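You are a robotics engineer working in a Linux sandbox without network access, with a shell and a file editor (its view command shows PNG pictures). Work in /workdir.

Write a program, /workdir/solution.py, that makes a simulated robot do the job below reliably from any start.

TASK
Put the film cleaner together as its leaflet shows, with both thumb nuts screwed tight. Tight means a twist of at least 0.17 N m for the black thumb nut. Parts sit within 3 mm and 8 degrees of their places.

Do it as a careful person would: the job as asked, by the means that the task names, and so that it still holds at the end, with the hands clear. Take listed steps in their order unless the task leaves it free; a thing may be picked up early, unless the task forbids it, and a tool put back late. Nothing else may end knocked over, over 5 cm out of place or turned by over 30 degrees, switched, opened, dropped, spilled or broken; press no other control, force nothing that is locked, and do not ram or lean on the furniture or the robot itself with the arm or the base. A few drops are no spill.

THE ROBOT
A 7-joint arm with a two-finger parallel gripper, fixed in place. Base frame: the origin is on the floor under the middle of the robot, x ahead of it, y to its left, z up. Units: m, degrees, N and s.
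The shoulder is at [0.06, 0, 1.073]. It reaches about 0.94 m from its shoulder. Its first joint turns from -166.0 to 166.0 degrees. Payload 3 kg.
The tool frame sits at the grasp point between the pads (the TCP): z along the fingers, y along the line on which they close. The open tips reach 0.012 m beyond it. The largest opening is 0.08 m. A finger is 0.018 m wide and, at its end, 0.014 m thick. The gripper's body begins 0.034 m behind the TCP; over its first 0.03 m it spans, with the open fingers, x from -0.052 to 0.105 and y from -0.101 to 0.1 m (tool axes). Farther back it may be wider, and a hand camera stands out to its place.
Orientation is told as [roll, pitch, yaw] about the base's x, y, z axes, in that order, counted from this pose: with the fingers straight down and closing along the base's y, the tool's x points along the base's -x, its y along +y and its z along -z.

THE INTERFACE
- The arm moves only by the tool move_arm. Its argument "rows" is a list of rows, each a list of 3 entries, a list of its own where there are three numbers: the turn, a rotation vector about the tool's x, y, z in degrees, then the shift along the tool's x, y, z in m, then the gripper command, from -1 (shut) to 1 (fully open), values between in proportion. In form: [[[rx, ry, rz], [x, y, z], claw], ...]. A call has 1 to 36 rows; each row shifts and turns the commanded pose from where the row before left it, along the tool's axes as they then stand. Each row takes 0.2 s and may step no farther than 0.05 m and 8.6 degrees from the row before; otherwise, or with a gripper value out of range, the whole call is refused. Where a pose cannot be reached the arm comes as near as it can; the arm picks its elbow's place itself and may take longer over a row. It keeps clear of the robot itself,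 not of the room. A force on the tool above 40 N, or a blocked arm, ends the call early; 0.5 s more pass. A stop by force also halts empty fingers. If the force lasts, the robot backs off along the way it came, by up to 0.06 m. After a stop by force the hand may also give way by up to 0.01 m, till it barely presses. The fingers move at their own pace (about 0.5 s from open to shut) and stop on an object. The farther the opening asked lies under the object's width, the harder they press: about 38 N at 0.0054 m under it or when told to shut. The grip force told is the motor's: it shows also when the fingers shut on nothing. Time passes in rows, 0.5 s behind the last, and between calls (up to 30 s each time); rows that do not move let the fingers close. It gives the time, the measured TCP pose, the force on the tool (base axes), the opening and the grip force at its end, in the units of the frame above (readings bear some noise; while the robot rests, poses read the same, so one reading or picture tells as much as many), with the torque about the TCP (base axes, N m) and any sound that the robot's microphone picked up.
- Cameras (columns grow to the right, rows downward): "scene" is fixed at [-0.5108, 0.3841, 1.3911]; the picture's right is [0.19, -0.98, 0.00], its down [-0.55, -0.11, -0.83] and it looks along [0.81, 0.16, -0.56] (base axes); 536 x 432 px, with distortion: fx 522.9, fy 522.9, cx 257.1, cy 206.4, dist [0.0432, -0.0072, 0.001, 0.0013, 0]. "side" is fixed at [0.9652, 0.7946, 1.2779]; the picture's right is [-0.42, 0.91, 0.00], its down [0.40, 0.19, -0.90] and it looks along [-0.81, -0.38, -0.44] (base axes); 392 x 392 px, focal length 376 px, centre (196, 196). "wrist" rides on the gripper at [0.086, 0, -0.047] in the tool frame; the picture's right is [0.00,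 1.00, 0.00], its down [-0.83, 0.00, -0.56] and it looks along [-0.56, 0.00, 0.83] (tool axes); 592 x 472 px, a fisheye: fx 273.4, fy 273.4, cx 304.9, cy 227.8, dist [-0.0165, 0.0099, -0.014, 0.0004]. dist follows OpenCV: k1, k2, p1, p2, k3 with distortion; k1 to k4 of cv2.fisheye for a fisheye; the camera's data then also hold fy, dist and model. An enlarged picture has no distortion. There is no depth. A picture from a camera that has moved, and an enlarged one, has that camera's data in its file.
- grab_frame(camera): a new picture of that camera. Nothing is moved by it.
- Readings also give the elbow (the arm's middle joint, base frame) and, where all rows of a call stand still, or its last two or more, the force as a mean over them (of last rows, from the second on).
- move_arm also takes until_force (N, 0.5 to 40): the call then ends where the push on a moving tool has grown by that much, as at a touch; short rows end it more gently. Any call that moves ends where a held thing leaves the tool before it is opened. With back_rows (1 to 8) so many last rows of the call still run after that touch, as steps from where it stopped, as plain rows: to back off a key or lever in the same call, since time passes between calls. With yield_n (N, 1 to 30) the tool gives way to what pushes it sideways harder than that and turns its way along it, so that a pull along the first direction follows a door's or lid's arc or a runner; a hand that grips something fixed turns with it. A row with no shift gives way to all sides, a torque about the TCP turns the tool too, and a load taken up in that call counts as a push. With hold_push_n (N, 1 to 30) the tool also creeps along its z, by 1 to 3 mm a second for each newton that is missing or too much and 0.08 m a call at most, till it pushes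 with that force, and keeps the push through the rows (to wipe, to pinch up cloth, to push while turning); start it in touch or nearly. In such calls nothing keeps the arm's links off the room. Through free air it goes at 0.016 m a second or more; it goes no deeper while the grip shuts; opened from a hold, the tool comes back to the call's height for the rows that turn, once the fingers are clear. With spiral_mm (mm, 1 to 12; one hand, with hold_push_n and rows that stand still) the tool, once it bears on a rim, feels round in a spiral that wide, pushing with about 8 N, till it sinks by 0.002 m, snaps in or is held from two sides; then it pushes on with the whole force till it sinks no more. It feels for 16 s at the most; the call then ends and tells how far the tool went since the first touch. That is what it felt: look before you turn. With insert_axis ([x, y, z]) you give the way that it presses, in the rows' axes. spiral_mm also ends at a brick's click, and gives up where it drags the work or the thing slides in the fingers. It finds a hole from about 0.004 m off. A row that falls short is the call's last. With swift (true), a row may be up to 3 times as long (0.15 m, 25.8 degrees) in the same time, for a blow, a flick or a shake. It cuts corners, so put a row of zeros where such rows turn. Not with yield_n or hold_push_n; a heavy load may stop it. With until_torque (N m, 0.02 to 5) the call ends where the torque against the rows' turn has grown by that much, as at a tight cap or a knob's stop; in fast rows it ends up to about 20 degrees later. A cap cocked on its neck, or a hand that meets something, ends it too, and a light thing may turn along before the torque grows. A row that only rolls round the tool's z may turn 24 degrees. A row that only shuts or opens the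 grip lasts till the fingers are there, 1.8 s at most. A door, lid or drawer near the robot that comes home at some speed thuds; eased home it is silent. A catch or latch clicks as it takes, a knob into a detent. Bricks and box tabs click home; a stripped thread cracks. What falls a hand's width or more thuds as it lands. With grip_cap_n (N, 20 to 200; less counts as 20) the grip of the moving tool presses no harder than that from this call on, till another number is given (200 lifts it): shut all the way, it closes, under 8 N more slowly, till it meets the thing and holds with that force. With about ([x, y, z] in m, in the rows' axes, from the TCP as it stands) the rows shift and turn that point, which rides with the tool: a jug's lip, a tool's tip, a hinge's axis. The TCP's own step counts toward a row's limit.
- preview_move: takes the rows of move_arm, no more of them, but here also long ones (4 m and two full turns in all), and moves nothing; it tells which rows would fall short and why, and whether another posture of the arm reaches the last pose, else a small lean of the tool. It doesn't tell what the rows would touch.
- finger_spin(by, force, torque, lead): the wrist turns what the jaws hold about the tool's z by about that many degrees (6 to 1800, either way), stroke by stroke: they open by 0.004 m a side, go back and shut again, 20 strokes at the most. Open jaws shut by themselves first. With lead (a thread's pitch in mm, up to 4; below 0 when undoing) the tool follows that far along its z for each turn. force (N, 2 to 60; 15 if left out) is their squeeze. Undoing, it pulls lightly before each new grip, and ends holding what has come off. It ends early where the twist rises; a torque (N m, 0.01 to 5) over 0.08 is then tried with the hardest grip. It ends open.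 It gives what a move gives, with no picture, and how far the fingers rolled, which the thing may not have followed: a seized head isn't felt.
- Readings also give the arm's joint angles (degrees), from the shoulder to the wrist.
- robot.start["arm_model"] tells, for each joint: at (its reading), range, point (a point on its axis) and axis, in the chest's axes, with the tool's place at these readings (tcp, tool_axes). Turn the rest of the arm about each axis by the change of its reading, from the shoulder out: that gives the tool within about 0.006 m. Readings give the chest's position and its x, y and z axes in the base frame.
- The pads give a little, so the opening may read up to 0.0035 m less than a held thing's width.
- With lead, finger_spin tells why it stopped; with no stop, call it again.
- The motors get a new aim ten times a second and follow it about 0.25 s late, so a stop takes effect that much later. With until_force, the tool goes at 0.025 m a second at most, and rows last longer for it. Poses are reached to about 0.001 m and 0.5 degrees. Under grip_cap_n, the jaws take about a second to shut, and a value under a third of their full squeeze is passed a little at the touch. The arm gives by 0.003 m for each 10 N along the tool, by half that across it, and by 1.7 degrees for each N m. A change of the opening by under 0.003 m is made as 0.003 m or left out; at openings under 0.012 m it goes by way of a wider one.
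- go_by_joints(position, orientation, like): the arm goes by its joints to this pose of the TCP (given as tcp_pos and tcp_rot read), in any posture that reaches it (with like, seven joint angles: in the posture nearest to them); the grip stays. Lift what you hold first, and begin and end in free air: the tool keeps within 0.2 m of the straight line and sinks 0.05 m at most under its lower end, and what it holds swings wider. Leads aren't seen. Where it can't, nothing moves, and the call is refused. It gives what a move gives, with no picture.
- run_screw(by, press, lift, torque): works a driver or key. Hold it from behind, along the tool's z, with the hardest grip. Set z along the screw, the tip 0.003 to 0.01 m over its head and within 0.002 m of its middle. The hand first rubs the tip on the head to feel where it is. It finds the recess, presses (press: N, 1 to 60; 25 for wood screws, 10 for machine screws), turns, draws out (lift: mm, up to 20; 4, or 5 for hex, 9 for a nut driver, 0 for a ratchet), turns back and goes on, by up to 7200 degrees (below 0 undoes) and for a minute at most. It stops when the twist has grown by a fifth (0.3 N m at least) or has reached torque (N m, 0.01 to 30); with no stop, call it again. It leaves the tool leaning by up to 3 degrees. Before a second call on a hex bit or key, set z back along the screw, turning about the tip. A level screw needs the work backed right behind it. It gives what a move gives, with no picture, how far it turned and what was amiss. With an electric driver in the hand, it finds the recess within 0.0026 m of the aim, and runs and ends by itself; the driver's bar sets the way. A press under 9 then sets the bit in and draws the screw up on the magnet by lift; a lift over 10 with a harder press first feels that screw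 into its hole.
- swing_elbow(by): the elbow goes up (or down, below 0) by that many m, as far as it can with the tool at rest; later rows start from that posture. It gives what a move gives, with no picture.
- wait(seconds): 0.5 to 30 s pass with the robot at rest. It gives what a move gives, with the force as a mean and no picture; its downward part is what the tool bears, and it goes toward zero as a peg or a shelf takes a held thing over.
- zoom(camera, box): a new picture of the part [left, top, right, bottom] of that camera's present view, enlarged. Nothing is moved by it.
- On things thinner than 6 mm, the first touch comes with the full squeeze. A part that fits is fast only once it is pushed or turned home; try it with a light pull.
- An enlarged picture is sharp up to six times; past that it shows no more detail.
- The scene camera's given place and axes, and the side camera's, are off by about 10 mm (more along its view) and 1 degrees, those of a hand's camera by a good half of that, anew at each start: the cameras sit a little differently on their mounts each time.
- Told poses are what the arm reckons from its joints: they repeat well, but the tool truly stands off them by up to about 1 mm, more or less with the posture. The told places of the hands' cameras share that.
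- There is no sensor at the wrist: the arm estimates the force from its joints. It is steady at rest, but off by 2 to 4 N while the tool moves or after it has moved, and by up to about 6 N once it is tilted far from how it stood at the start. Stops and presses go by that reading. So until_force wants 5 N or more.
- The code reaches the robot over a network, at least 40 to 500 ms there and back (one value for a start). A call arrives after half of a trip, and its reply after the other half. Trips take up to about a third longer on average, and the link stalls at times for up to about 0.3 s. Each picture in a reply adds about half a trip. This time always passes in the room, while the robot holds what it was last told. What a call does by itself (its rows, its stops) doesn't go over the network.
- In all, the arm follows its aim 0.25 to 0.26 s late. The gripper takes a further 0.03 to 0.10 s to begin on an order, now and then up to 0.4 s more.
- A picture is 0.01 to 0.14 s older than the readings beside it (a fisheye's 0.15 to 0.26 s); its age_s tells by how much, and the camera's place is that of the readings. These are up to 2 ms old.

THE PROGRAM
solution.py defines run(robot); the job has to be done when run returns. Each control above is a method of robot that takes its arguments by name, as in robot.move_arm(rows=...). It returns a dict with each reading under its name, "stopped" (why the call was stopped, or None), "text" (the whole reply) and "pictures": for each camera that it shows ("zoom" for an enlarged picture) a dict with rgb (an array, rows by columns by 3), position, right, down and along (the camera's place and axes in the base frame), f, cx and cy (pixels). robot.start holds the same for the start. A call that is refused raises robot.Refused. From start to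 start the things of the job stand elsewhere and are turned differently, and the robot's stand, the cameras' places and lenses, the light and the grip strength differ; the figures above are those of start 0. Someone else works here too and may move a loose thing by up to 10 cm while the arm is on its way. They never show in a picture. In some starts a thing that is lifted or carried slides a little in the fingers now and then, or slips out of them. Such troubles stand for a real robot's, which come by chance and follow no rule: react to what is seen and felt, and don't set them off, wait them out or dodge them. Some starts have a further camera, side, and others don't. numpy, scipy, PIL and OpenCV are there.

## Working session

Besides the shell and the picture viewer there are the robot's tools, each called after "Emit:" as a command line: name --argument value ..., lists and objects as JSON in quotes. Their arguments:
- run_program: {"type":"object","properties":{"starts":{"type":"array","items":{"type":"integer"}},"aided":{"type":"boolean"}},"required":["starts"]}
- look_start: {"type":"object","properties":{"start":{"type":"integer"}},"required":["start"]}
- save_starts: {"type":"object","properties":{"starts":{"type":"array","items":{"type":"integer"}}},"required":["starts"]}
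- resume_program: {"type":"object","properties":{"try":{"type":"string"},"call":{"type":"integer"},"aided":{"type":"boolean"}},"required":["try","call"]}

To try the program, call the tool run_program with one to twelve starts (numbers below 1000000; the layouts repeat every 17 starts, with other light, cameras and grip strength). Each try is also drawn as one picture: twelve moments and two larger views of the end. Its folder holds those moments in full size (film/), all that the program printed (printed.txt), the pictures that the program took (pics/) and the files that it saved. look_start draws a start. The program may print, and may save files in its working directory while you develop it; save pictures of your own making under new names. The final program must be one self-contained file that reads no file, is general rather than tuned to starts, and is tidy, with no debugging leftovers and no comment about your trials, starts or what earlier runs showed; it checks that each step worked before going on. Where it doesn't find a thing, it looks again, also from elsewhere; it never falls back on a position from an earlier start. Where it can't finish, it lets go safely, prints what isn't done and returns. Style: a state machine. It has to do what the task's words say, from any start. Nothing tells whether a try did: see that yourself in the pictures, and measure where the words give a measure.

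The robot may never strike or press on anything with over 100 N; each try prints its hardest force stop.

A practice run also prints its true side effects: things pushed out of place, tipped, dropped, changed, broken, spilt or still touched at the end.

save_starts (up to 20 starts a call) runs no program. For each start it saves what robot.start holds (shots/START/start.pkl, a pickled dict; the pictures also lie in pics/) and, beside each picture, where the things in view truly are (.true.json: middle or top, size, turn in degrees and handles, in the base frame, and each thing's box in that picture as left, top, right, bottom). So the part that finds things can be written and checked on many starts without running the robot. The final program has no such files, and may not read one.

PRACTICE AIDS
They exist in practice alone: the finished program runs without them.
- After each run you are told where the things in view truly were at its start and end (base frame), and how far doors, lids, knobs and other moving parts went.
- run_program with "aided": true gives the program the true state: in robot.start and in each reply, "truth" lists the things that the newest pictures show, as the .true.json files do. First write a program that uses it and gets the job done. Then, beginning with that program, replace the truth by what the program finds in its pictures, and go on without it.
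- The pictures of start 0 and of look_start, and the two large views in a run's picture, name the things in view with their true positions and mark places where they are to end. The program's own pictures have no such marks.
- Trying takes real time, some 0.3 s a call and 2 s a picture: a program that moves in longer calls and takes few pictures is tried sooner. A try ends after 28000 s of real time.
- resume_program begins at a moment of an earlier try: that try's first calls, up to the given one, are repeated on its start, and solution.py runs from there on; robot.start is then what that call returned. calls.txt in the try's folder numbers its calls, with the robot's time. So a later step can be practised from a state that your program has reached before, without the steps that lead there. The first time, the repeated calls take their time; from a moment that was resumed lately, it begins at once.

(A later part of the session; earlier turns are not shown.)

```bash
cd /workdir && ls runs | tail -12 && wc -l src/*.py && cat dev/l.sh && bash dev/l.sh runs/023_start36 . 200 | tail -60
```

```text
020_start27
020_start30
020_start32
021_start21
021_start30
022_start30
023_start36
023_start38
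023_start39
023_start41
023_start44
023_start47
   221 src/a_geom.py
   180 src/b_models.py
   142 src/c_view.py
   106 src/d0_fit.py
   322 src/d1_find.py
   168 src/e_arm.py
   409 src/f_plan.py
   514 src/g_job.py
  2062 total
#!/bin/bash
# compact log: l.sh RUNDIR [pattern]
sed -e 's/the force on the tool changed by as much as was asked.*tool got/TOUCH/; s/; the commanded pose is now the measured one//; s/np.float64//g; s/{.by.*lead.: 1.0}//; s/the twist at the wrist rose to the torque asked for/TWIST/; s/ None//g; s/  */ /g' $1/log.txt | grep -v '\] [A-Z_]* [0-9]$' | grep -E "${2:-.}" | cut -c1-${3:-170}
[252 490] near 1.00 moved [0.6 0.4 0.1] 0.4 ERR [-0.2 -1.0 0.9] dyaw 0.1 ttilt 0
[254 492] near 1.00 moved [0.5 0.5 0.1] 0.3 ERR [-0.3 -0.9 0.9] dyaw 0.1 ttilt 0
[258 497] held 0.96 moved [-0.3 -0.3 0.1] rot [-0.4 -0.2 0.3] gap 0.0251 38.3 ERR [-1.2 -0.2 1.9] dyaw 0.5 ttilt 1
[261 504] held 0.89 moved [0.0 0.6 0.3] rot [-0.2 -0.2 -0.0] gap 0.0251 38.6 ERR [-0.5 0.0 0.8] dyaw 0.4 ttilt 1
[261 504] frame 0.86 [-0.0 0.5 0.0] rot [-0.0 -0.0 0.0]
[264 510] lowered, 0.6 above; err [-0.2 0.4 0.6] [-0.1 0.1 -0.2] F [-2.0 0.9 3.1] [ 50.8 0.9 145.0] z[-20.2 0.9 -97.9] cam 0
[273 524] frame 0.74 [ 0.2 -0.2 -0.7] rot [-0.0 -0.0 -0.0]
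[273 524] frame 0.76 [-0.3 -0.1 -0.4] rot [0.0 0.0 0.0]
[273 524] seat yellow 0.89 off [ 0.0 -0.4 0.0] askew 0.2 ERR [ 0.1 -0.8 1.7] dyaw 0.3 ttilt 0
[282 538] found 2 in 4 views 2.1s: black [ 323 -141 8] | black [137 25 7]
[286 554] lie 0.97 rank 0 [ 322.4 -140.6 7.2] yaw 131.6 xz 0.0 tilt 0.1 ERR [ 0.3 -1.9 0.9] dyaw -0.3 ttilt 0 1.1s
[286 554] task black seats=True cost 0.0 play 16 w 23 hold [0.0 0.0 8.7] tool [ 322.4 -140.6 15.9] z[ 0.1 0.2 -100.0] cam -33 0.4s
[290 560] near 0.95 moved [0.1 0.6 0.2] 1.2 ERR [ 0.4 -1.3 1.0] dyaw -1.5 ttilt 0
[292 562] near 0.95 moved [0.5 0.5 1.1] 0.2 ERR [ 0.7 -1.4 2.0] dyaw -0.1 ttilt 0
[296 568] held 0.92 moved [-0.1 0.1 0.1] rot [-0.2 0.5 0.0] gap 0.023 38.2 ERR [ 1.1 -0.0 1.1] dyaw -0.3 ttilt 0
[299 576] held 0.93 moved [0.1 0.0 0.2] rot [-0.1 0.1 0.0] gap 0.023 37.5 ERR [ 0.4 -0.9 1.7] dyaw -0.5 ttilt 1
[299 576] frame 0.93 [0.4 0.5 0.0] rot [-0.0 0.0 -0.0]
[302 581] > move_arm {'until_force': 5} stopped in row 4: TOUCH F [3.4, 1.8, 3.2] gap 0.023 tcp [-86.9 0.1 160.8]
[302 581] lowered, 1.3 above; err [ 0.7 -0.4 1.3] [-0.4 -0.2 0.1] F [-3.7 1.1 3.2] [-87.6 0.4 159.5] z[ -0.3 1.1 -100.0] cam -45
[303 590] > move_arm {'hold_push_n': 6, 'spiral_mm': 2} stopped in row 6: it sank and bears again, or is held from two sides F [2.0, 0.6, 1.2] gap 0.023 tcp [-87.2 -0.2 160.7]
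[310 639] > finger_spin 360.0 F [1.8, 3.4, 2.0] gap 0.0362 tcp [-87.7 0.8 152.3]
[312 668] > finger_spin 360.0 F [1.6, 2.1, 3.2] gap 0.0362 tcp [-88.3 1.6 153.5]
[314 690] > finger_spin 360.0 F [2.7, 1.5, 2.9] gap 0.037 tcp [-88.1 1.7 153.5]
[316 718] > finger_spin 360.0 F [2.0, 1.4, 1.0] gap 0.0348 tcp [-88.2 1.4 153.1]
[318 746] > finger_spin 360.0 F [2.0, 0.6, 3.3] gap 0.0348 tcp [-87.6 0.9 154.4]
[319 770] > finger_spin TWIST 124.0 F [3.9, 1.0, 1.6] gap 0.0348 tcp [-88.5 1.0 154.3]
[320 781] > finger_spin TWIST 1.0 F [2.3, 2.0, 2.4] gap 0.0348 tcp [-88.7 0.9 154.3]
[328 797] frame 0.91 [ 0.0 -0.0 -0.0] rot [0.0 0.0 0.0]
[328 797] frame 0.78 [ 0.2 0.2 -0.0] rot [-0.0 0.0 -0.0]
[328 797] seat black 0.95 off [-0.3 0.0 -0.8] askew 0.3 ERR [ 0.1 -1.3 0.4] dyaw -0.4 ttilt 0
[337 812] found 1 in 4 views 2.1s: black [ 138 -165 7]
[341 823] lie 0.93 rank 0 [ 139.9 -167.9 7.2] yaw 149.4 xz -0.7 tilt 0.7 ERR [ 0.3 -1.3 0.9] dyaw 1.5 ttilt 0 1.1s
[341 823] task black seats=True cost 0.0 play 16 w 23 hold [0.0 0.0 8.7] tool [ 139.8 -167.9 15.9] z[ 1.1 -0.6 -100.0] cam -16 0.4s
[345 830] near 0.91 moved [-0.4 0.4 0.3] 1.9 ERR [-0.2 -0.9 1.2] dyaw -0.4 ttilt 0
[347 832] near 0.92 moved [-0.4 0.5 0.2] 2.0 ERR [-0.1 -0.8 1.2] dyaw -0.5 ttilt 0
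[351 837] held 0.90 moved [-0.2 0.3 -0.5] rot [-0.0 0.0 -0.0] gap 0.0221 37.8 ERR [-0.3 0.0 0.4] dyaw -1.3 ttilt 0
[354 844] held 0.95 moved [ 0.3 -0.7 0.4] rot [-0.1 -0.2 -0.0] gap 0.0221 38.4 ERR [ 0.8 -0.2 1.1] dyaw -1.1 ttilt 0
[354 844] frame 0.88 [ 0.5 0.0 -0.0] rot [-0.0 0.0 0.0]
[357 850] > move_arm {'until_force': 5} stopped in row 5: TOUCH F [2.1, 1.4, 2.2] gap 0.0216 tcp [ 88.1 -0.0 159.8]
[357 850] lowered, 0.8 above; err [ 0.0 -0.1 0.8] [-0.0 -0.3 -0.1] F [-2.5 0.5 2.2] [ 88.1 0.0 159.1] z[ 0.3 -0.2 -100.0] cam -75
[359 870] > move_arm {'hold_push_n': 5, 'about': [8.35636285338448e-05, -0.00036538785288448006, 0.0]} stopped in row 15: the force on the tool passed its limit at 47 N (the readings are from after th
[364 888] > move_arm {} stopped in row 12: the force on the tool passed its limit at 47 N (the readings are from after the stop) F [-3.2, -1.1, 1.9] gap 0.0356 tcp [106.2 -28.2 161.1]
[364 888] !! Setback('the arm stopped: stopped in row 12: the force on the tool passed its limit at 47 N (the readings are from after the stop)')
[367 896] > go_by_joints {'position': [0.2342687810227305, -0.521703955425196, 1.0706822845470643], 'orientation': [0.0, 0.0, -26.54929176899762], 'like': [-71.57932683302977, 0.5031797678876202, 0.01
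[373 911] frame 0.88 [ 0.3 -0.5 -0.5] rot [ 0.0 0.0 -0.0]
[373 911] frame 0.87 [ 0.1 0.2 -0.3] rot [-0.0 0.0 0.0]
[373 911] seat black 0.91 off [-0.4 0.2 5.8] askew 0.2 ERR [-0.7 -0.9 1.0] dyaw -2.1 ttilt 0
[378 941] > finger_spin 360.0 F [2.3, 1.2, 1.3] gap 0.0356 tcp [ 87.9 1.4 153.2]
[380 969] > finger_spin 360.0 F [2.0, 1.2, 2.0] gap 0.0359 tcp [ 87.7 1.4 153.1]
[382 997] > finger_spin 360.0 F [2.1, 1.9, 0.5] gap 0.0348 tcp [ 88.1 1.2 152.5]
[384 1026] > finger_spin 360.0 F [3.0, -0.4, 2.9] gap 0.0348 tcp [ 88.1 0.7 153.4]
[386 1054] > finger_spin 360.0 F [4.1, 0.1, 2.0] gap 0.0348 tcp [ 88.1 1.4 153.8]
[388 1082] > finger_spin 360.0 F [3.5, 1.2, 1.1] gap 0.0348 tcp [ 88.1 1.0 154.1]
[390 1104] > finger_spin TWIST 45.0 F [1.9, 1.5, 1.0] gap 0.0348 tcp [ 88.1 0.8 153.7]
[391 1115] > finger_spin 120.0 F [3.0, 0.9, 2.1] gap 0.0343 tcp [ 88.4 1.2 153.8]
[399 1132] frame 0.84 [ 0.1 0.1 -0.3] rot [-0.0 0.0 0.0]
[399 1132] frame 0.85 [ 0.1 -0.6 -0.5] rot [ 0.0 0.0 -0.0]
[399 1132] seat black 0.94 off [0.0 0.2 0.0] askew 0.3 ERR [-0.3 -0.8 1.2] dyaw -5.9 ttilt 0
[405 1145] final [9.1 9.9 9.1 7.7 7.2 7.3 9.9 9.3 9.4]
[405 1145] END cpu 90
```

```bash
cd /workdir && cat src/e_arm.py
```

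```text
# ---------------------------------------------------------------- the arm

ARM_LENGTH, WRIST_BACK, WRIST_ASIDE = 0.719, 0.207, 0.088


class Setback(Exception):
    """A step did not work; the state machine decides what to do about it."""


class Arm:
    """Moves in base-frame poses. Every move starts from the measured pose, so that errors do not add up."""

    def __init__(self, robot):
        self.robot = robot
        self.reading = robot.start
        self.claw = 1.0
        model = robot.start["arm_model"]
        chest = shift(*robot.start["chest position"])
        chest[:3, :3] = np.transpose(robot.start["chest axes"])
        self.joint_points = apply(chest, model["point"])
        self.joint_axes = unit(np.array(model["axis"]) @ chest[:3, :3].T)
        self.rest_angles = np.array(model["at"])
        self.limits = np.array(model["range"])
        self.rest_pose = self.pose
        self.shoulder = self.joint_points[0]

    @property
    def pose(self):
        pose = shift(*self.reading["tcp_pos"])
        pose[:3, :3] = Rotation.from_euler("xyz", self.reading["tcp_rot"], degrees=True).as_matrix()
        return pose @ FINGERS_DOWN

    @property
    def gap(self):
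        return self.reading["finger_gap"]

    @property
    def force(self):
        return np.array(self.reading["wrist_force"])

    def forward(self, angles):
        """The tool's pose at these joint angles, its Jacobian, and where the joints are."""
        chain, points, axes = np.eye(4), [], []
        for point, axis, angle in zip(self.joint_points, self.joint_axes, angles - self.rest_angles):
            points.append(apply(chain, point))
            axes.append(chain[:3, :3] @ axis)
            link = turn(axis, angle)
            link[:3, 3] = point - link[:3, :3] @ point
            chain = chain @ link
        tool = chain @ self.rest_pose
        return tool, np.c_[np.cross(axes, tool[:3, 3] - points), axes].T, points

    def split(self, pose):
        """A pose's lean (a rotation vector) and its yaw, unwrapped as the last joint has it."""
        axis = np.cross(-Z, pose[:3, 2])
        lean = unit(axis) * np.arccos(np.clip(-pose[2, 2], -1, 1))
        yaw = heading(-(twist([0, 0, 0, *-lean]) @ pose)[:3, 0])
        middle = self.easy_yaw(pose[:3, 3])
        return lean, middle + wrapped(yaw - middle)

    def easy_yaw(self, point):
        """The yaw at which the last joint is in the middle of its range."""
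        return heading(point - self.shoulder) - self.limits[6].mean()

    def off_centre(self, pose):
        return self.easy_yaw(pose[:3, 3]) - self.split(pose)[1]

    def beyond(self, pose):
        """A quick test for poses that are too far off for the outstretched arm."""
        x, y, z = apply(inverse(pose), self.shoulder)
        return np.hypot(z + WRIST_BACK, np.hypot(x, y) - WRIST_ASIDE) > ARM_LENGTH

    def comfortable(self, point):
        """The point at the same height and bearing that is at an easy distance."""
        return np.r_[self.shoulder[:2] + 0.55 * unit(point[:2] - self.shoulder[:2]), point[2]]

    def posture(self, pose):
        """The joint angles of the plain, elbow-up posture at a pose, or None if there is none."""
        bearing = heading(pose[:3, 3] - self.shoulder)
        angles = np.array([bearing, 30.0, 0.0, 115.0, 0.0, 35.0, bearing - self.split(pose)[1]])
        ease = np.array([1.0, 1.0, 0.3, 1.0, 0.3, 1.0, 1.0])
        for _ in range(20):
            tool, jacobian, _ = self.forward(angles)
            error = np.r_[pose[:3, 3] - tool[:3, 3], tool[:3, :3] @ np.radians(rotation_between(tool, pose))]
            if np.abs(error).max() < 1e-3:
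                return angles
            step = ease * jacobian.T.dot(np.linalg.solve(jacobian * ease @ jacobian.T + 2e-5 * np.eye(6), error))
            angles = angles + np.degrees(step) / max(1.0, np.abs(step).max() / 0.5)
        return None

    def forearm(self, pose):
        """Where the wrist and the elbow are at a pose, or None if it is not well within reach."""
        angles = self.posture(pose)
        if angles is None or np.any(angles - self.limits[:, 0] < [5, 5, 5, 25, 15, 8, 14]) \
                or np.any(self.limits[:, 1] - angles < [5, 5, 5, 3, 15, 8, 14]):
            return None
        joints = self.forward(angles)[2]
        return joints[5], joints[3]

    def twisted(self):
        """Whether the joints have drifted far from the plain posture."""
        angles = self.posture(self.pose)
        return angles is None or np.abs(angles - self.reading["joint angles"]).max() > 55

    def lift_elbow(self):
        joints = self.forearm(self.pose)
        if joints is not None and joints[1][2] > self.reading["elbow"][2] + 0.012:
            self.reading = self.robot.swing_elbow(by=0.4)

    def take_posture(self, position, yaw):
        """Goes by the joints to the plain posture with the fingers down. This needs free air all round."""
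        like = self.posture(downward(position, yaw))
        self.reading = self.robot.go_by_joints(position=position.tolist(), orientation=[0.0, 0.0, float(wrapped(yaw))],
                                               like=like.tolist())

    def between(self, start, end, stride=0.04):
        """Poses from start to end, no more than one row apart."""
        (lean0, yaw0), (lean1, yaw1) = self.split(start), self.split(end)
        angle = np.hypot(np.degrees(np.linalg.norm(lean1 - lean0)), yaw1 - yaw0)
        if angle_between(start, end) < 3.0:
            yaw1, angle = yaw0 + wrapped(yaw1 - yaw0), 0.0
        count = int(max(distance(start, end) / stride, angle / 7.0)) + 1
        return [twist([*(start[:3, 3] * (1 - s) + end[:3, 3] * s), *(lean0 * (1 - s) + lean1 * s)])
                @ downward(np.zeros(3), yaw0 * (1 - s) + yaw1 * s)
                for s in np.arange(1, count + 1) / count]

    def send(self, rows, **options):
        self.reading = self.robot.move_arm(rows=rows, **options)
        return self.reading["stopped"]

    def still(self, count=1):
        return [[[0.0, 0.0, 0.0], [0.0, 0.0, 0.0], self.claw]] * count

    def follow(self, goals, stride=0.04, **options):
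        """Goes through the goals in straight lines. Returns why it stopped early, if it did."""
        poses = [self.pose]
        for goal in goals:
            if distance(poses[-1], goal) > 0.0003 or angle_between(poses[-1], goal) > 0.3:
                poses += self.between(poses[-1], goal, stride) + [goal]
        rows = [[rotation_between(a, b).tolist(), (inverse(a) @ b)[:3, 3].tolist(), self.claw]
                for a, b in itertools.pairwise(poses)]
        for first in range(0, len(rows), 36):
            stopped = self.send(rows[first:first + 36], **options)
            aim = poses[min(first + 36, len(rows))]
            if stopped or distance(aim, self.pose) > 0.008 or angle_between(aim, self.pose) > 4:
                return stopped or "it fell short"
        return None

    def go(self, *goals, stride=0.04, **options):
        stopped = self.follow(goals, stride, **options)
        if stopped:
            raise Setback(f"the arm stopped: {stopped}")

    def open_to(self, gap):
        self.claw = float(np.clip(gap / 0.04 - 1, -1, 1))
        self.send(self.still())

    def shut(self, force):
        self.claw = -1.0
        self.send(self.still(), grip_cap_n=force)
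        self.send(self.still())

    def spin(self, degrees, torque):
        """Screws down what is between the jaws. Returns why it stopped, or an empty string."""
        self.reading = self.robot.finger_spin(by=degrees, force=20, torque=torque, lead=1.0)
        self.claw = self.gap / 0.04 - 1
        return self.reading["stopped"] or ""
```

```bash
cd /workdir && cat src/g_job.py
```

```text
# ---------------------------------------------------------------- the job

class State(enum.Enum):
    FIND_FRAME = enum.auto()
    CALIBRATE = enum.auto()
    SURVEY = enum.auto()
    PLAN = enum.auto()
    EXAMINE = enum.auto()
    APPROACH = enum.auto()
    SHOVE = enum.auto()
    GRIP = enum.auto()
    SET_DOWN = enum.auto()
    SEAT = enum.auto()
    START_THREAD = enum.auto()
    TIGHTEN = enum.auto()
    CHECK_SEAT = enum.auto()
    RECOVER = enum.auto()
    FINAL_CHECK = enum.auto()
    GIVE_UP = enum.auto()
    END = enum.auto()


FULL_SQUEEZE = 200
LEAST_TWIST, TWIST, MOST_TWIST = 0.19, 0.24, 0.30
MOST_SETBACKS, MOST_PLANS = 14, 40

# Where the camera goes to look over the bench, and what it faces there (x and y on the frame).
LOOKOUTS = [((-0.06, -0.12), (-0.02, 0.0)), ((0.30, -0.12), (0.28, -0.04)),
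            ((0.29, 0.13), (0.30, 0.13)), ((0.0, 0.13), (0.02, 0.10))]
MORE_LOOKOUTS = [((-0.16, 0.05), (-0.05, 0.04)), ((0.12, 0.0), (0.10, 0.04)), ((0.10, -0.20), (0.06, -0.05)),
                 ((0.40, 0.05), (0.34, 0.15)), ((0.16, 0.20), (0.10, 0.10))]


class Job:
    """The state machine. Each state is the method of its name, and returns the next state."""

    def __init__(self, robot):
        self.robot, self.arm = robot, Arm(robot)
        self.camera = Camera(robot, self.arm)
        self.frame = self.leaflet = None
        self.seated, self.loose, self.examined = [], [], []
        self.task = None        # what is being picked up, and how
        self.held = None        # the part in the fingers, posed in the tool's frame
        self.target = None      # the nut to tighten
        self.offered = False    # whether a part may have reached its seat since the last check
        self.tight = False      # whether the present nut has stopped the wrist's twist
        self.failed = []        # poses of the tool at which a grasp went wrong
        self.mirages = []       # parts that a closer look did not bear out
        self.setbacks = self.plans = self.fumbles = 0
        self.dice = np.random.default_rng(0)

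    def run(self):
        state = State.FIND_FRAME
        while state is not State.END:
            try:
                state = getattr(self, state.name.lower())()
            except (Setback, self.robot.Refused) as trouble:
                print(f"{state.name.lower().replace('_', ' ')}: {trouble}")
                self.setbacks += 1
                state = State.RECOVER if self.setbacks <= MOST_SETBACKS else State.GIVE_UP

    # ------------------------------------------------------------ helpers

    @property
    def step(self):
        return STEPS[len(self.seated)]

    @property
    def enough(self):
        """The score that a close-up has to reach. It sinks with each setback, for poor light's sake."""
        return max(0.3, 0.58 - 0.04 * self.setbacks)

    def others(self, part=None):
        return [other for other in self.seated + self.loose if other is not part]

    def fixtures(self):
        fixed = [(shape, self.frame) for shape in (FRAME, FITTINGS, NEIGHBOURS)]
        return fixed + [(LEAFLET, self.frame @ shift(0.08, 0.2) if self.leaflet is None else self.leaflet)]

    def space(self, without=None):
        return Space(self.arm, self.frame, self.fixtures() + bodies(self.others(without)))

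    def hidden(self, without=None):
        return hider(self.fixtures() + bodies(self.others(without)))

    def route(self, goal):
        gap = self.arm.gap if self.held else max(self.arm.gap, 0.04 * (1 + self.arm.claw))
        return self.space().route(self.arm.pose, goal, gap, self.held)

    def travel(self, goal):
        """Goes over everything to a goal. A twisted arm is first set straight, high above the bench."""
        arm, stride = self.arm, 0.03 if self.held else 0.04
        if arm.twisted():
            high = arm.comfortable(np.r_[goal[:2, 3], self.frame[2, 3] + 0.33])
            arm.lift_elbow()
            arm.follow(self.route(downward(high, arm.easy_yaw(high))), stride)
            if arm.pose[2, 3] > high[2] - 0.12:
                arm.take_posture(high, arm.easy_yaw(high))
            if self.held and not self.holding():
                raise Setback("the part has left the fingers")
        arm.go(*self.route(goal), stride=stride)
        arm.lift_elbow()

    def look_from(self, eye, target):
        """Brings the camera near the eye. Returns whether there is a way to."""
        pose = self.space().lookout(eye, target, self.camera.mount)
        if pose is not None:
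            self.travel(pose)
        return pose is not None

    def look_around(self, points, hidden, count=2):
        """Enlarged pictures of some points from different sides."""
        target, space, options = points.mean(axis=0), self.space(), []
        turned = self.dice.uniform(0, 45) if self.setbacks else 0.0
        for azimuth in np.arange(0, 360, 45) + turned:
            eye = target + self.frame[:3, :3] @ turn(Z, azimuth)[:3, 0] * 0.2
            eye[2] = max(space.top + 0.24, target[2] + 0.16)
            pose = space.lookout(eye, target, self.camera.mount)
            if pose is not None:
                seen = 1 - hidden(Sight(pose, self.camera.mount, self.arm.gap), points).mean()
                options.append((seen - 0.2 * distance(pose, self.arm.pose), pose, unit(apply(pose, self.camera.mount[:3, 3]) - target)))
        views, sides = [], []
        while options and len(views) < count:
            best = max(options, key=lambda option: option[0] - sum(max(0.0, option[2] @ side - 0.5) for side in sides))
            options = [option for option in options if option is not best]
            self.travel(best[1])
            views.append(self.camera.close(points))
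            sides.append(best[2])
        if not views:
            raise Setback("there is no place to look from")
        return views

    def replace(self, part, better):
        self.loose = [better if other is part else other for other in self.loose]

    def holding(self):
        return self.arm.claw == -1 and self.arm.gap > 0.003

    def see_held(self, extra=()):
        """Measures how the part sits in the fingers. Returns the picture."""
        if not self.holding():
            raise Setback("the fingers are empty")
        kind, tool = self.held.kind, self.arm.pose
        view = self.camera.close(np.vstack([apply(tool @ self.held.pose, kind.shape.hull), *extra]))
        find = find_held(view, self.held, tool, self.hidden())
        if find.score < self.enough - 0.15:
            raise Setback(f"the {kind.name} is not seen in the fingers")
        self.held = Part(kind, inverse(tool) @ find.part.pose)
        return view

    def lower(self, goal, force):
        """Goes down till a goal or a touch. Returns how far above the goal it ended."""
        if self.arm.pose[2, 3] - goal[2, 3] > 0.006:
            self.arm.follow([raised(goal, 0.005)], 0.005, until_force=force)
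        if self.arm.pose[2, 3] - goal[2, 3] < 0.006:
            self.arm.follow([goal], 0.0015, until_force=force)
        if not self.holding():
            raise Setback("the part has left the fingers")
        return self.arm.pose[2, 3] - goal[2, 3]

    def let_go(self):
        self.held = None
        self.arm.open_to(self.task.grasp.width + RELEASE_PLAY)
        self.arm.send(self.arm.still())

    def withdraw(self):
        self.arm.go(backed(self.arm.pose, 0.02), stride=0.007)
        self.arm.go(backed(self.arm.pose, 0.03), stride=0.02)

    def off_seat(self, views, step, before):
        """The part at a step's seat, and how far (m) and how askew (degrees) it is from that seat."""
        seat = self.frame @ step.pose
        for view in views:
            anchor(view, self.frame, hider(bodies(before + [Part(step.kind, seat)])))
        find = find_seated(views, step.kind, seat, hider([(FRAME, self.frame)] + bodies(before)))
        offset = inverse(seat) @ find.part.pose
        askew = slant(offset[:3, 2]) if step.kind is NUT else angle_between(offset, np.eye(4))
        return find, offset[:3, 3], askew

    # ------------------------------------------------------------ finding out what is where

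    def find_frame(self):
        if self.setbacks:
            yaw = self.arm.split(self.arm.rest_pose)[1] + self.dice.uniform(-45, 45)
            self.arm.go(downward(self.arm.rest_pose[:3, 3] + self.dice.uniform(-0.1, 0.1, 3) * [1, 1, 0], yaw))
        views = [View(self.robot.grab_frame(camera=name)["pictures"][name]) for name in self.robot.start["pictures"]]
        scores, places = zip(*(spot_frame(view, (0, 0), 0.9, 0.004, range(0, 180, 6)) for view in views))
        agreed = [sum(score * (distance(place, other) < 0.07) for score, other in zip(scores, places)) + own
                  for own, place in zip(scores, places)]
        frame = places[int(np.argmax(agreed))]
        if max(scores) < 0.15:
            raise Setback("the frame is not in sight")
        self.frame = frame @ turn(Z, 180 if apply(inverse(frame), self.arm.shoulder)[1] > 0 else 0)
        return State.CALIBRATE

    def calibrate(self):
        self.arm.open_to(0.08)
        wides, closes = [], []
        for eye, target in (((0.0, -0.10, 0.36), (0.0, -0.02, 0.0)), ((0.15, 0.02, 0.33), (0.12, 0.04, 0.0))):
            if not self.look_from(apply(self.frame, eye), apply(self.frame, target)):
                raise Setback("there is no place to look from")
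            wides.append(self.camera.wide())
            if len(wides) == 1:
                yaws = heading(self.frame[:3, 0]) + np.arange(-12, 12.1, 1.5)
                score, self.frame = spot_frame(wides[0], self.frame[:2, 3], 0.25, 0.002, yaws)
                if score < 0.2:
                    raise Setback("the frame is not where it seemed to be")
        for yaw in (180, 90, 0):
            self.travel(self.frame @ downward([0.0, 0.0, 0.22], yaw))
            wides.append(self.camera.wide())
            closes.append(self.camera.close(apply(self.frame, FRAME.hull)))
        self.arm.open_to(0.04)
        fingers = self.camera.close(apply(self.arm.pose, FingerEdges(0.04).points), 0.018)
        self.arm.open_to(0.08)
        frame, support = self.camera.calibrate(self.frame, wides, closes, fingers)
        if support < self.enough + 0.07 or abs(frame[2, 3] - BENCH_HEIGHT) > 0.003 + 0.002 * self.setbacks:
            self.camera.mount = self.camera.told_mount
            raise Setback("the pictures of the frame do not agree")
        self.frame = frame
        self.camera.learn_bench(wides[0], frame)
        return State.SURVEY

    def survey(self):
        self.arm.open_to(0.08)
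        views = []
        for lookouts in (LOOKOUTS, MORE_LOOKOUTS):
            for eye, target in lookouts:
                eye = np.r_[eye + self.dice.uniform(-0.03, 0.03, 2) * bool(self.setbacks), 0.33]
                if self.look_from(apply(self.frame, eye), apply(self.frame, [*target, 0.0])):
                    views.append(self.camera.wide())
            if self.leaflet is None:
                leaflet, contrast = find_leaflet(views, self.frame)
                if contrast < 0.15:
                    raise Setback("the leaflet is not in sight")
                self.leaflet = leaflet
            self.loose, self.examined = find_parts(views, self.frame, self.leaflet, self.seated, self.mirages), []
            if len(self.loose) + len(self.seated) == len(STEPS):
                break
        if not any(part.kind is self.step.kind for part in self.loose):
            raise Setback(f"no {self.step.kind.name} is in sight")
        return State.PLAN

    def in_the_way(self, part):
        """Whether a loose part blocks the present step, or would be shut in by it."""
        step = Part(self.step.kind, self.frame @ self.step.pose)
        x, y, z = apply(inverse(self.frame), part.pose[:3, 3])
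        if abs(x) > 0.22 or abs(y) > 0.17:
            return False
        alone = Space(self.arm, self.frame, bodies([part]))
        if z > 0.05 or any(alone.room(step.kind.shape, raised(step.pose, up)) < 0.003 for up in (0.0, 0.015, 0.03)):
            return True
        if step.kind in SMALL:
            return False
        spaces = (Space(self.arm, self.frame, self.fixtures() + bodies(self.seated + more)) for more in ([step], []))
        costs = (min((grasp.cost for grasp in itertools.islice(space.grasps(part), 3)), default=99) for space in spaces)
        later = next(costs)
        return later > 4 and later > next(costs) + 2.5

    def topmost(self, part):
        """The part itself or, if it is covered, the loose part that lies on it."""
        for other in self.others(part)[len(self.seated):]:
            alone = Space(self.arm, self.frame, bodies([other]))
            if other.pose[2, 3] > part.pose[2, 3] and \
                    any(alone.room(part.kind.shape, raised(part.pose, up)) < -0.0025 for up in (0.006, 0.011, 0.018, 0.028)):
                return self.topmost(other)
        return part

    def taking(self, part, seats=False):
        """A task that takes a part away. A block or nut first needs a closer look, a task with no grasp."""
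        if part.kind in SMALL and not any(part is other for other in self.examined):
            return Task(2.0, part, None, False)
        step = self.step if seats and part.kind is self.step.kind else None
        return self.space(part).task(part, step, self.failed, rank_of(part))

    def making_room(self, part):
        """A task that moves a part's neighbours, if only they keep the hand from it, or else shoves the part."""
        fixed = self.fixtures() + bodies(self.seated)
        bare = Space(self.arm, self.frame, fixed)
        task = bare.task(part, None, self.failed, rank_of(part))
        for other in self.others(part)[len(self.seated):] if task else ():
            if not Space(self.arm, self.frame, fixed + bodies([other])).grasp(part, task.grasp.hold, task.grasp.width):
                clearing = self.taking(self.topmost(other))
                if clearing:
                    return clearing
        return self.space(part).shove(part, bare, self.dice)

    def plan(self):
        self.plans += 1
        if self.plans > MOST_PLANS:
            return State.GIVE_UP
        wanted = [part for part in self.loose if part.kind is self.step.kind]
        for part in wanted:
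            if part.kind is NUT and distance(part.pose, self.frame @ self.step.pose) < 0.009:
                self.target = part
                return State.TIGHTEN
        blockers = [part for part in self.loose if self.in_the_way(part)]
        for choices, seats in ((blockers, len(blockers) == 1), (wanted, True)):
            parts = [self.topmost(part) for part in choices]
            tasks = [self.taking(part, seats and (choices is wanted or part is blockers[0])) for part in parts]
            if not any(tasks):
                tasks = [self.making_room(part) for part in parts]
            if any(tasks):
                self.task = min(filter(None, tasks), key=lambda task: task.cost)
                return State.APPROACH if self.task.grasp else State.EXAMINE
        raise Setback(f"there is no way to take the {self.step.kind.name}")

    def examine(self):
        part, hidden = self.task.part, self.hidden(self.task.part)
        views = self.look_around(apply(part.pose, part.kind.core), hidden)
        find = find_lie(views, part, hidden, self.space(part).floating)
        if find.score < self.enough:
            self.mirages.append(part)
            raise Setback(f"the {part.kind.name} is not where it was")
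        self.replace(part, find.part)
        self.examined.append(find.part)
        return State.PLAN

    # ------------------------------------------------------------ moving a part

    def approach(self):
        part, grasp = self.task.part, self.task.grasp
        self.arm.open_to(grasp.gap)
        self.travel(backed(part.pose @ grasp.hold, FIRST_LOOK))
        hidden, views, found = self.hidden(part), [], part
        for back in (FIRST_LOOK, LAST_LOOK):
            self.arm.go(backed(found.pose @ grasp.hold, back), stride=0.02)
            views.append(self.camera.close(apply(found.pose, part.kind.shape.hull)))
            found = find_near(views, part, hidden).part
            if match(views[-1:], found, hidden, (0.001,), (0.0003,) * 3 + (0.3,) * 3).score < self.enough:
                raise Setback(f"the {part.kind.name} is not where it was")
        self.replace(part, found)
        self.task = self.task._replace(part=found)
        return State.GRIP if self.task.shove is None else State.SHOVE

    def shove(self):
        """Pushes a part that cannot be taken where it lies to a place with more room."""
        tool = self.task.part.pose @ self.task.grasp.hold
        tool = raised(tool, max(0.0, 0.0015 - self.space().height(planned_hand(0.0), tool)))
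        if self.arm.follow([tool], 0.005, until_force=8) and distance(self.arm.pose, tool) > 0.002:
            raise Setback(f"the hand met something on its way to the {self.task.part.kind.name}")
        self.arm.follow([shift(*self.task.shove) @ tool], 0.005, until_force=12)
        self.arm.go(shift(*-0.004 * unit(self.task.shove)) @ self.arm.pose, stride=0.004)
        self.withdraw()
        return State.SURVEY

    def grip(self):
        part, grasp = self.task.part, self.task.grasp
        tool = part.pose @ grasp.hold
        tool = raised(tool, max(0.0, 0.001 - self.space().height(planned_hand(grasp.gap), tool)))
        self.failed.append(tool)
        if self.arm.follow([tool], 0.005, until_force=9) and distance(self.arm.pose, tool) > 0.002:
            raise Setback(f"the hand met something on its way to the {part.kind.name}")
        self.arm.shut(FULL_SQUEEZE)
        if part.kind in SMALL and not fits(grasp.width, self.arm.gap):
            grasp = squared(part.kind, grasp, self.arm.gap)
            self.task = self.task._replace(grasp=grasp)
        if not fits(grasp.width, self.arm.gap):
            raise Setback(f"the fingers did not close on the {part.kind.name}")
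        self.loose = self.others(part)[len(self.seated):]
        self.held, self.fumbles = Part(part.kind, inverse(grasp.hold)), 0
        try:
            self.see_held()
        except Setback:
            self.held = None
            raise
        self.arm.go(raised(self.arm.pose, 0.025), stride=0.005, until_force=15)
        self.failed.pop()
        return State.SEAT if self.task.seats else State.SET_DOWN

    def set_down(self):
        kind, width = self.held.kind, self.task.grasp.width
        placing = self.space().staging(kind, inverse(self.held.pose), width, self.step if kind is self.step.kind else None)
        if placing is None:
            raise Setback(f"there is no place to lay the {kind.name}")
        self.travel(raised(placing.pose, placing.entry) @ inverse(self.held.pose))
        with contextlib.suppress(Setback):
            self.see_held()
        tool = placing.pose @ inverse(self.held.pose)
        tool = raised(tool, max(-0.0005, -self.space().height(planned_hand(width), tool)))
        self.arm.go(raised(tool, placing.entry), stride=0.01)
        self.lower(tool, 6)
        self.let_go()
        self.loose.append(Part(kind, placing.pose))
        self.withdraw()
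        return State.SURVEY

    def seat(self):
        step, width, near = self.step, self.task.grasp.width, None
        seat = apply(self.frame @ step.pose, step.kind.shape.hull)
        for attempt in range(4):
            placing = self.space().seating(step, inverse(self.held.pose), width, near)
            if placing is None:
                return State.SET_DOWN
            near = raised(placing.pose, placing.entry) @ inverse(self.held.pose)
            if attempt == 0:
                self.travel(raised(near, 0.008))
            else:
                self.arm.go(raised(near, 0.004), stride=0.01)
            before = self.held.pose
            view = self.see_held([seat])
            if distance(before, self.held.pose) > 0.003 or angle_between(before, self.held.pose) > 4:
                continue
            load = Part(step.kind, self.arm.pose @ self.held.pose)
            frame, _, _ = align([view], FRAME, self.frame, hider(bodies(self.others() + [load])),
                                (0.002, 0.0015, 0.001, 0.0007), (0.0006, 0.0006, 0.0003, 0.02, 0.02, 0.05))
            tool = frame @ inverse(self.frame) @ placing.pose @ inverse(self.held.pose)
            self.offered = True
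            self.arm.go(raised(tool, placing.entry), stride=0.005)
            if step.kind is NUT:
                self.lower(raised(tool, 0.005), 5)
                return State.START_THREAD
            if self.lower(raised(tool, -0.0003), 12) < 0.0035:
                self.let_go()
                self.withdraw()
                return State.CHECK_SEAT
            self.arm.go(raised(tool, placing.entry), stride=0.006)
        raise Setback(f"the {step.kind.name} does not go in")

    def start_thread(self):
        """Feels the nut onto its stud, turns it back till it lies true, and gives it a first turn."""
        arm, seat = self.arm, self.frame @ self.step.pose
        arm.send(arm.still(6), hold_push_n=6, spiral_mm=2)
        if not self.holding():
            raise Setback("the nut has left the fingers")
        offset = apply(inverse(seat), (arm.pose @ self.held.pose)[:3, 3])
        if offset[2] > 0.0085 or np.hypot(*offset[:2]) > 0.004:
            arm.go(raised(arm.pose, 0.02), stride=0.005)
            raise Setback("the nut did not find its stud")
        axis = [*self.held.pose[:2, 3].tolist(), 0.0]
        for degrees, count in ((-7.5, 16), (7.5, 34)):
            arm.send([[[0.0, 0.0, degrees], [0.0, 0.0, 0.0], -1.0]] * count, hold_push_n=5, about=axis)
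        self.target = Part(NUT, arm.pose @ self.held.pose)
        self.let_go()
        return State.TIGHTEN

    def tighten(self):
        """Spins the nut down till the twist stops it, then once more with a greater twist."""
        arm, seat = self.arm, self.frame @ self.step.pose
        tool = downward([*self.target.pose[:2, 3], seat[2, 3] + 0.009], arm.easy_yaw(seat[:3, 3]))
        arm.open_to(0.036)
        if distance(arm.pose, tool) > 0.012:
            self.travel(raised(tool, 0.025))
            arm.go(tool, stride=0.004, until_force=8)
        for turns in range(10):
            arm.go(shift(*(tool - arm.pose)[:3, 3] * Z) @ arm.pose if turns else tool, stride=0.004)
            stopped = arm.spin(360, TWIST if turns < 8 else LEAST_TWIST)
            if stopped:
                break
        self.tight = "twist" in stopped
        if self.tight:
            arm.spin(120, MOST_TWIST)
        arm.open_to(0.036)
        self.withdraw()
        return State.CHECK_SEAT

    def check_seat(self):
        step = self.step
        self.arm.open_to(0.08)
        seat = Part(step.kind, self.frame @ step.pose)
        views = self.look_around(apply(seat.pose, step.kind.core), self.hidden())
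        find, offset, askew = self.off_seat(views, step, self.seated)
        self.offered = False
        if find.score > self.enough - 0.05 and askew < 7.5 and np.hypot(*offset[:2]) < 0.0026:
            if -0.003 < offset[2] < 0.002 and (step.kind is not NUT or self.tight):
                self.seated.append(seat)
                self.setbacks, self.plans, self.failed, self.tight = 0, 0, [], False
                return State.SURVEY if len(self.seated) < len(STEPS) else State.FINAL_CHECK
            if step.kind is NUT and offset[2] < 0.008:
                self.target, self.setbacks, self.offered = find.part, self.setbacks + 1, True
                return State.TIGHTEN if self.setbacks <= MOST_SETBACKS else State.GIVE_UP
        print(f"check seat: the {step.kind.name} is not in its place")
        return State.SURVEY

    # ------------------------------------------------------------ setbacks and the end

    def recover(self):
        """Frees the hand, and finds the state to go on from."""
        if self.camera.bench is None:
            return State.FIND_FRAME
        if self.held and self.holding():
            self.fumbles += 1
            self.arm.follow([raised(self.arm.pose, 0.015)], 0.005, until_force=15)
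            if self.fumbles < 5:
                return State.SEAT if self.task.seats and self.fumbles < 2 else State.SET_DOWN
            self.arm.follow([raised(self.arm.pose, self.frame[2, 3] - self.arm.pose[2, 3])], 0.005, until_force=6)
        self.held = None
        if self.arm.claw == -1 and self.arm.gap > 0.003:
            self.arm.open_to(self.arm.gap + RELEASE_PLAY)
        self.arm.follow([backed(self.arm.pose, 0.05)], 0.01)
        self.travel(self.space().climb(self.arm.pose, self.frame[2, 3] + 0.22)[-1])
        return State.CHECK_SEAT if self.offered else State.SURVEY

    def final_check(self):
        """Looks at the whole once more, which also takes the hand clear of it."""
        views = self.look_around(apply(self.frame, FRAME.hull), hider([]), 3)
        missing = [part.kind.name for part in self.seated if filled(views, part, self.hidden(part)) < 0.3]
        print("Not seen in its place at the last look: " + ", ".join(missing) if missing
              else "The film cleaner is put together, and both thumb nuts are tight.")
        return State.END

    def give_up(self):
        with contextlib.suppress(Setback, self.robot.Refused):
            if self.held and self.holding():
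                self.arm.follow([raised(self.arm.pose, self.frame[2, 3] - self.arm.pose[2, 3])], 0.005, until_force=6)
            self.arm.open_to(min(0.08, self.arm.gap + RELEASE_PLAY))
            self.arm.follow([backed(self.arm.pose, 0.05), raised(backed(self.arm.pose, 0.05), 0.08)], 0.01)
        print("Not done: " + ", ".join(step.kind.name for step in STEPS[len(self.seated):]))
        return State.END


def run(robot):
    Job(robot).run()
```

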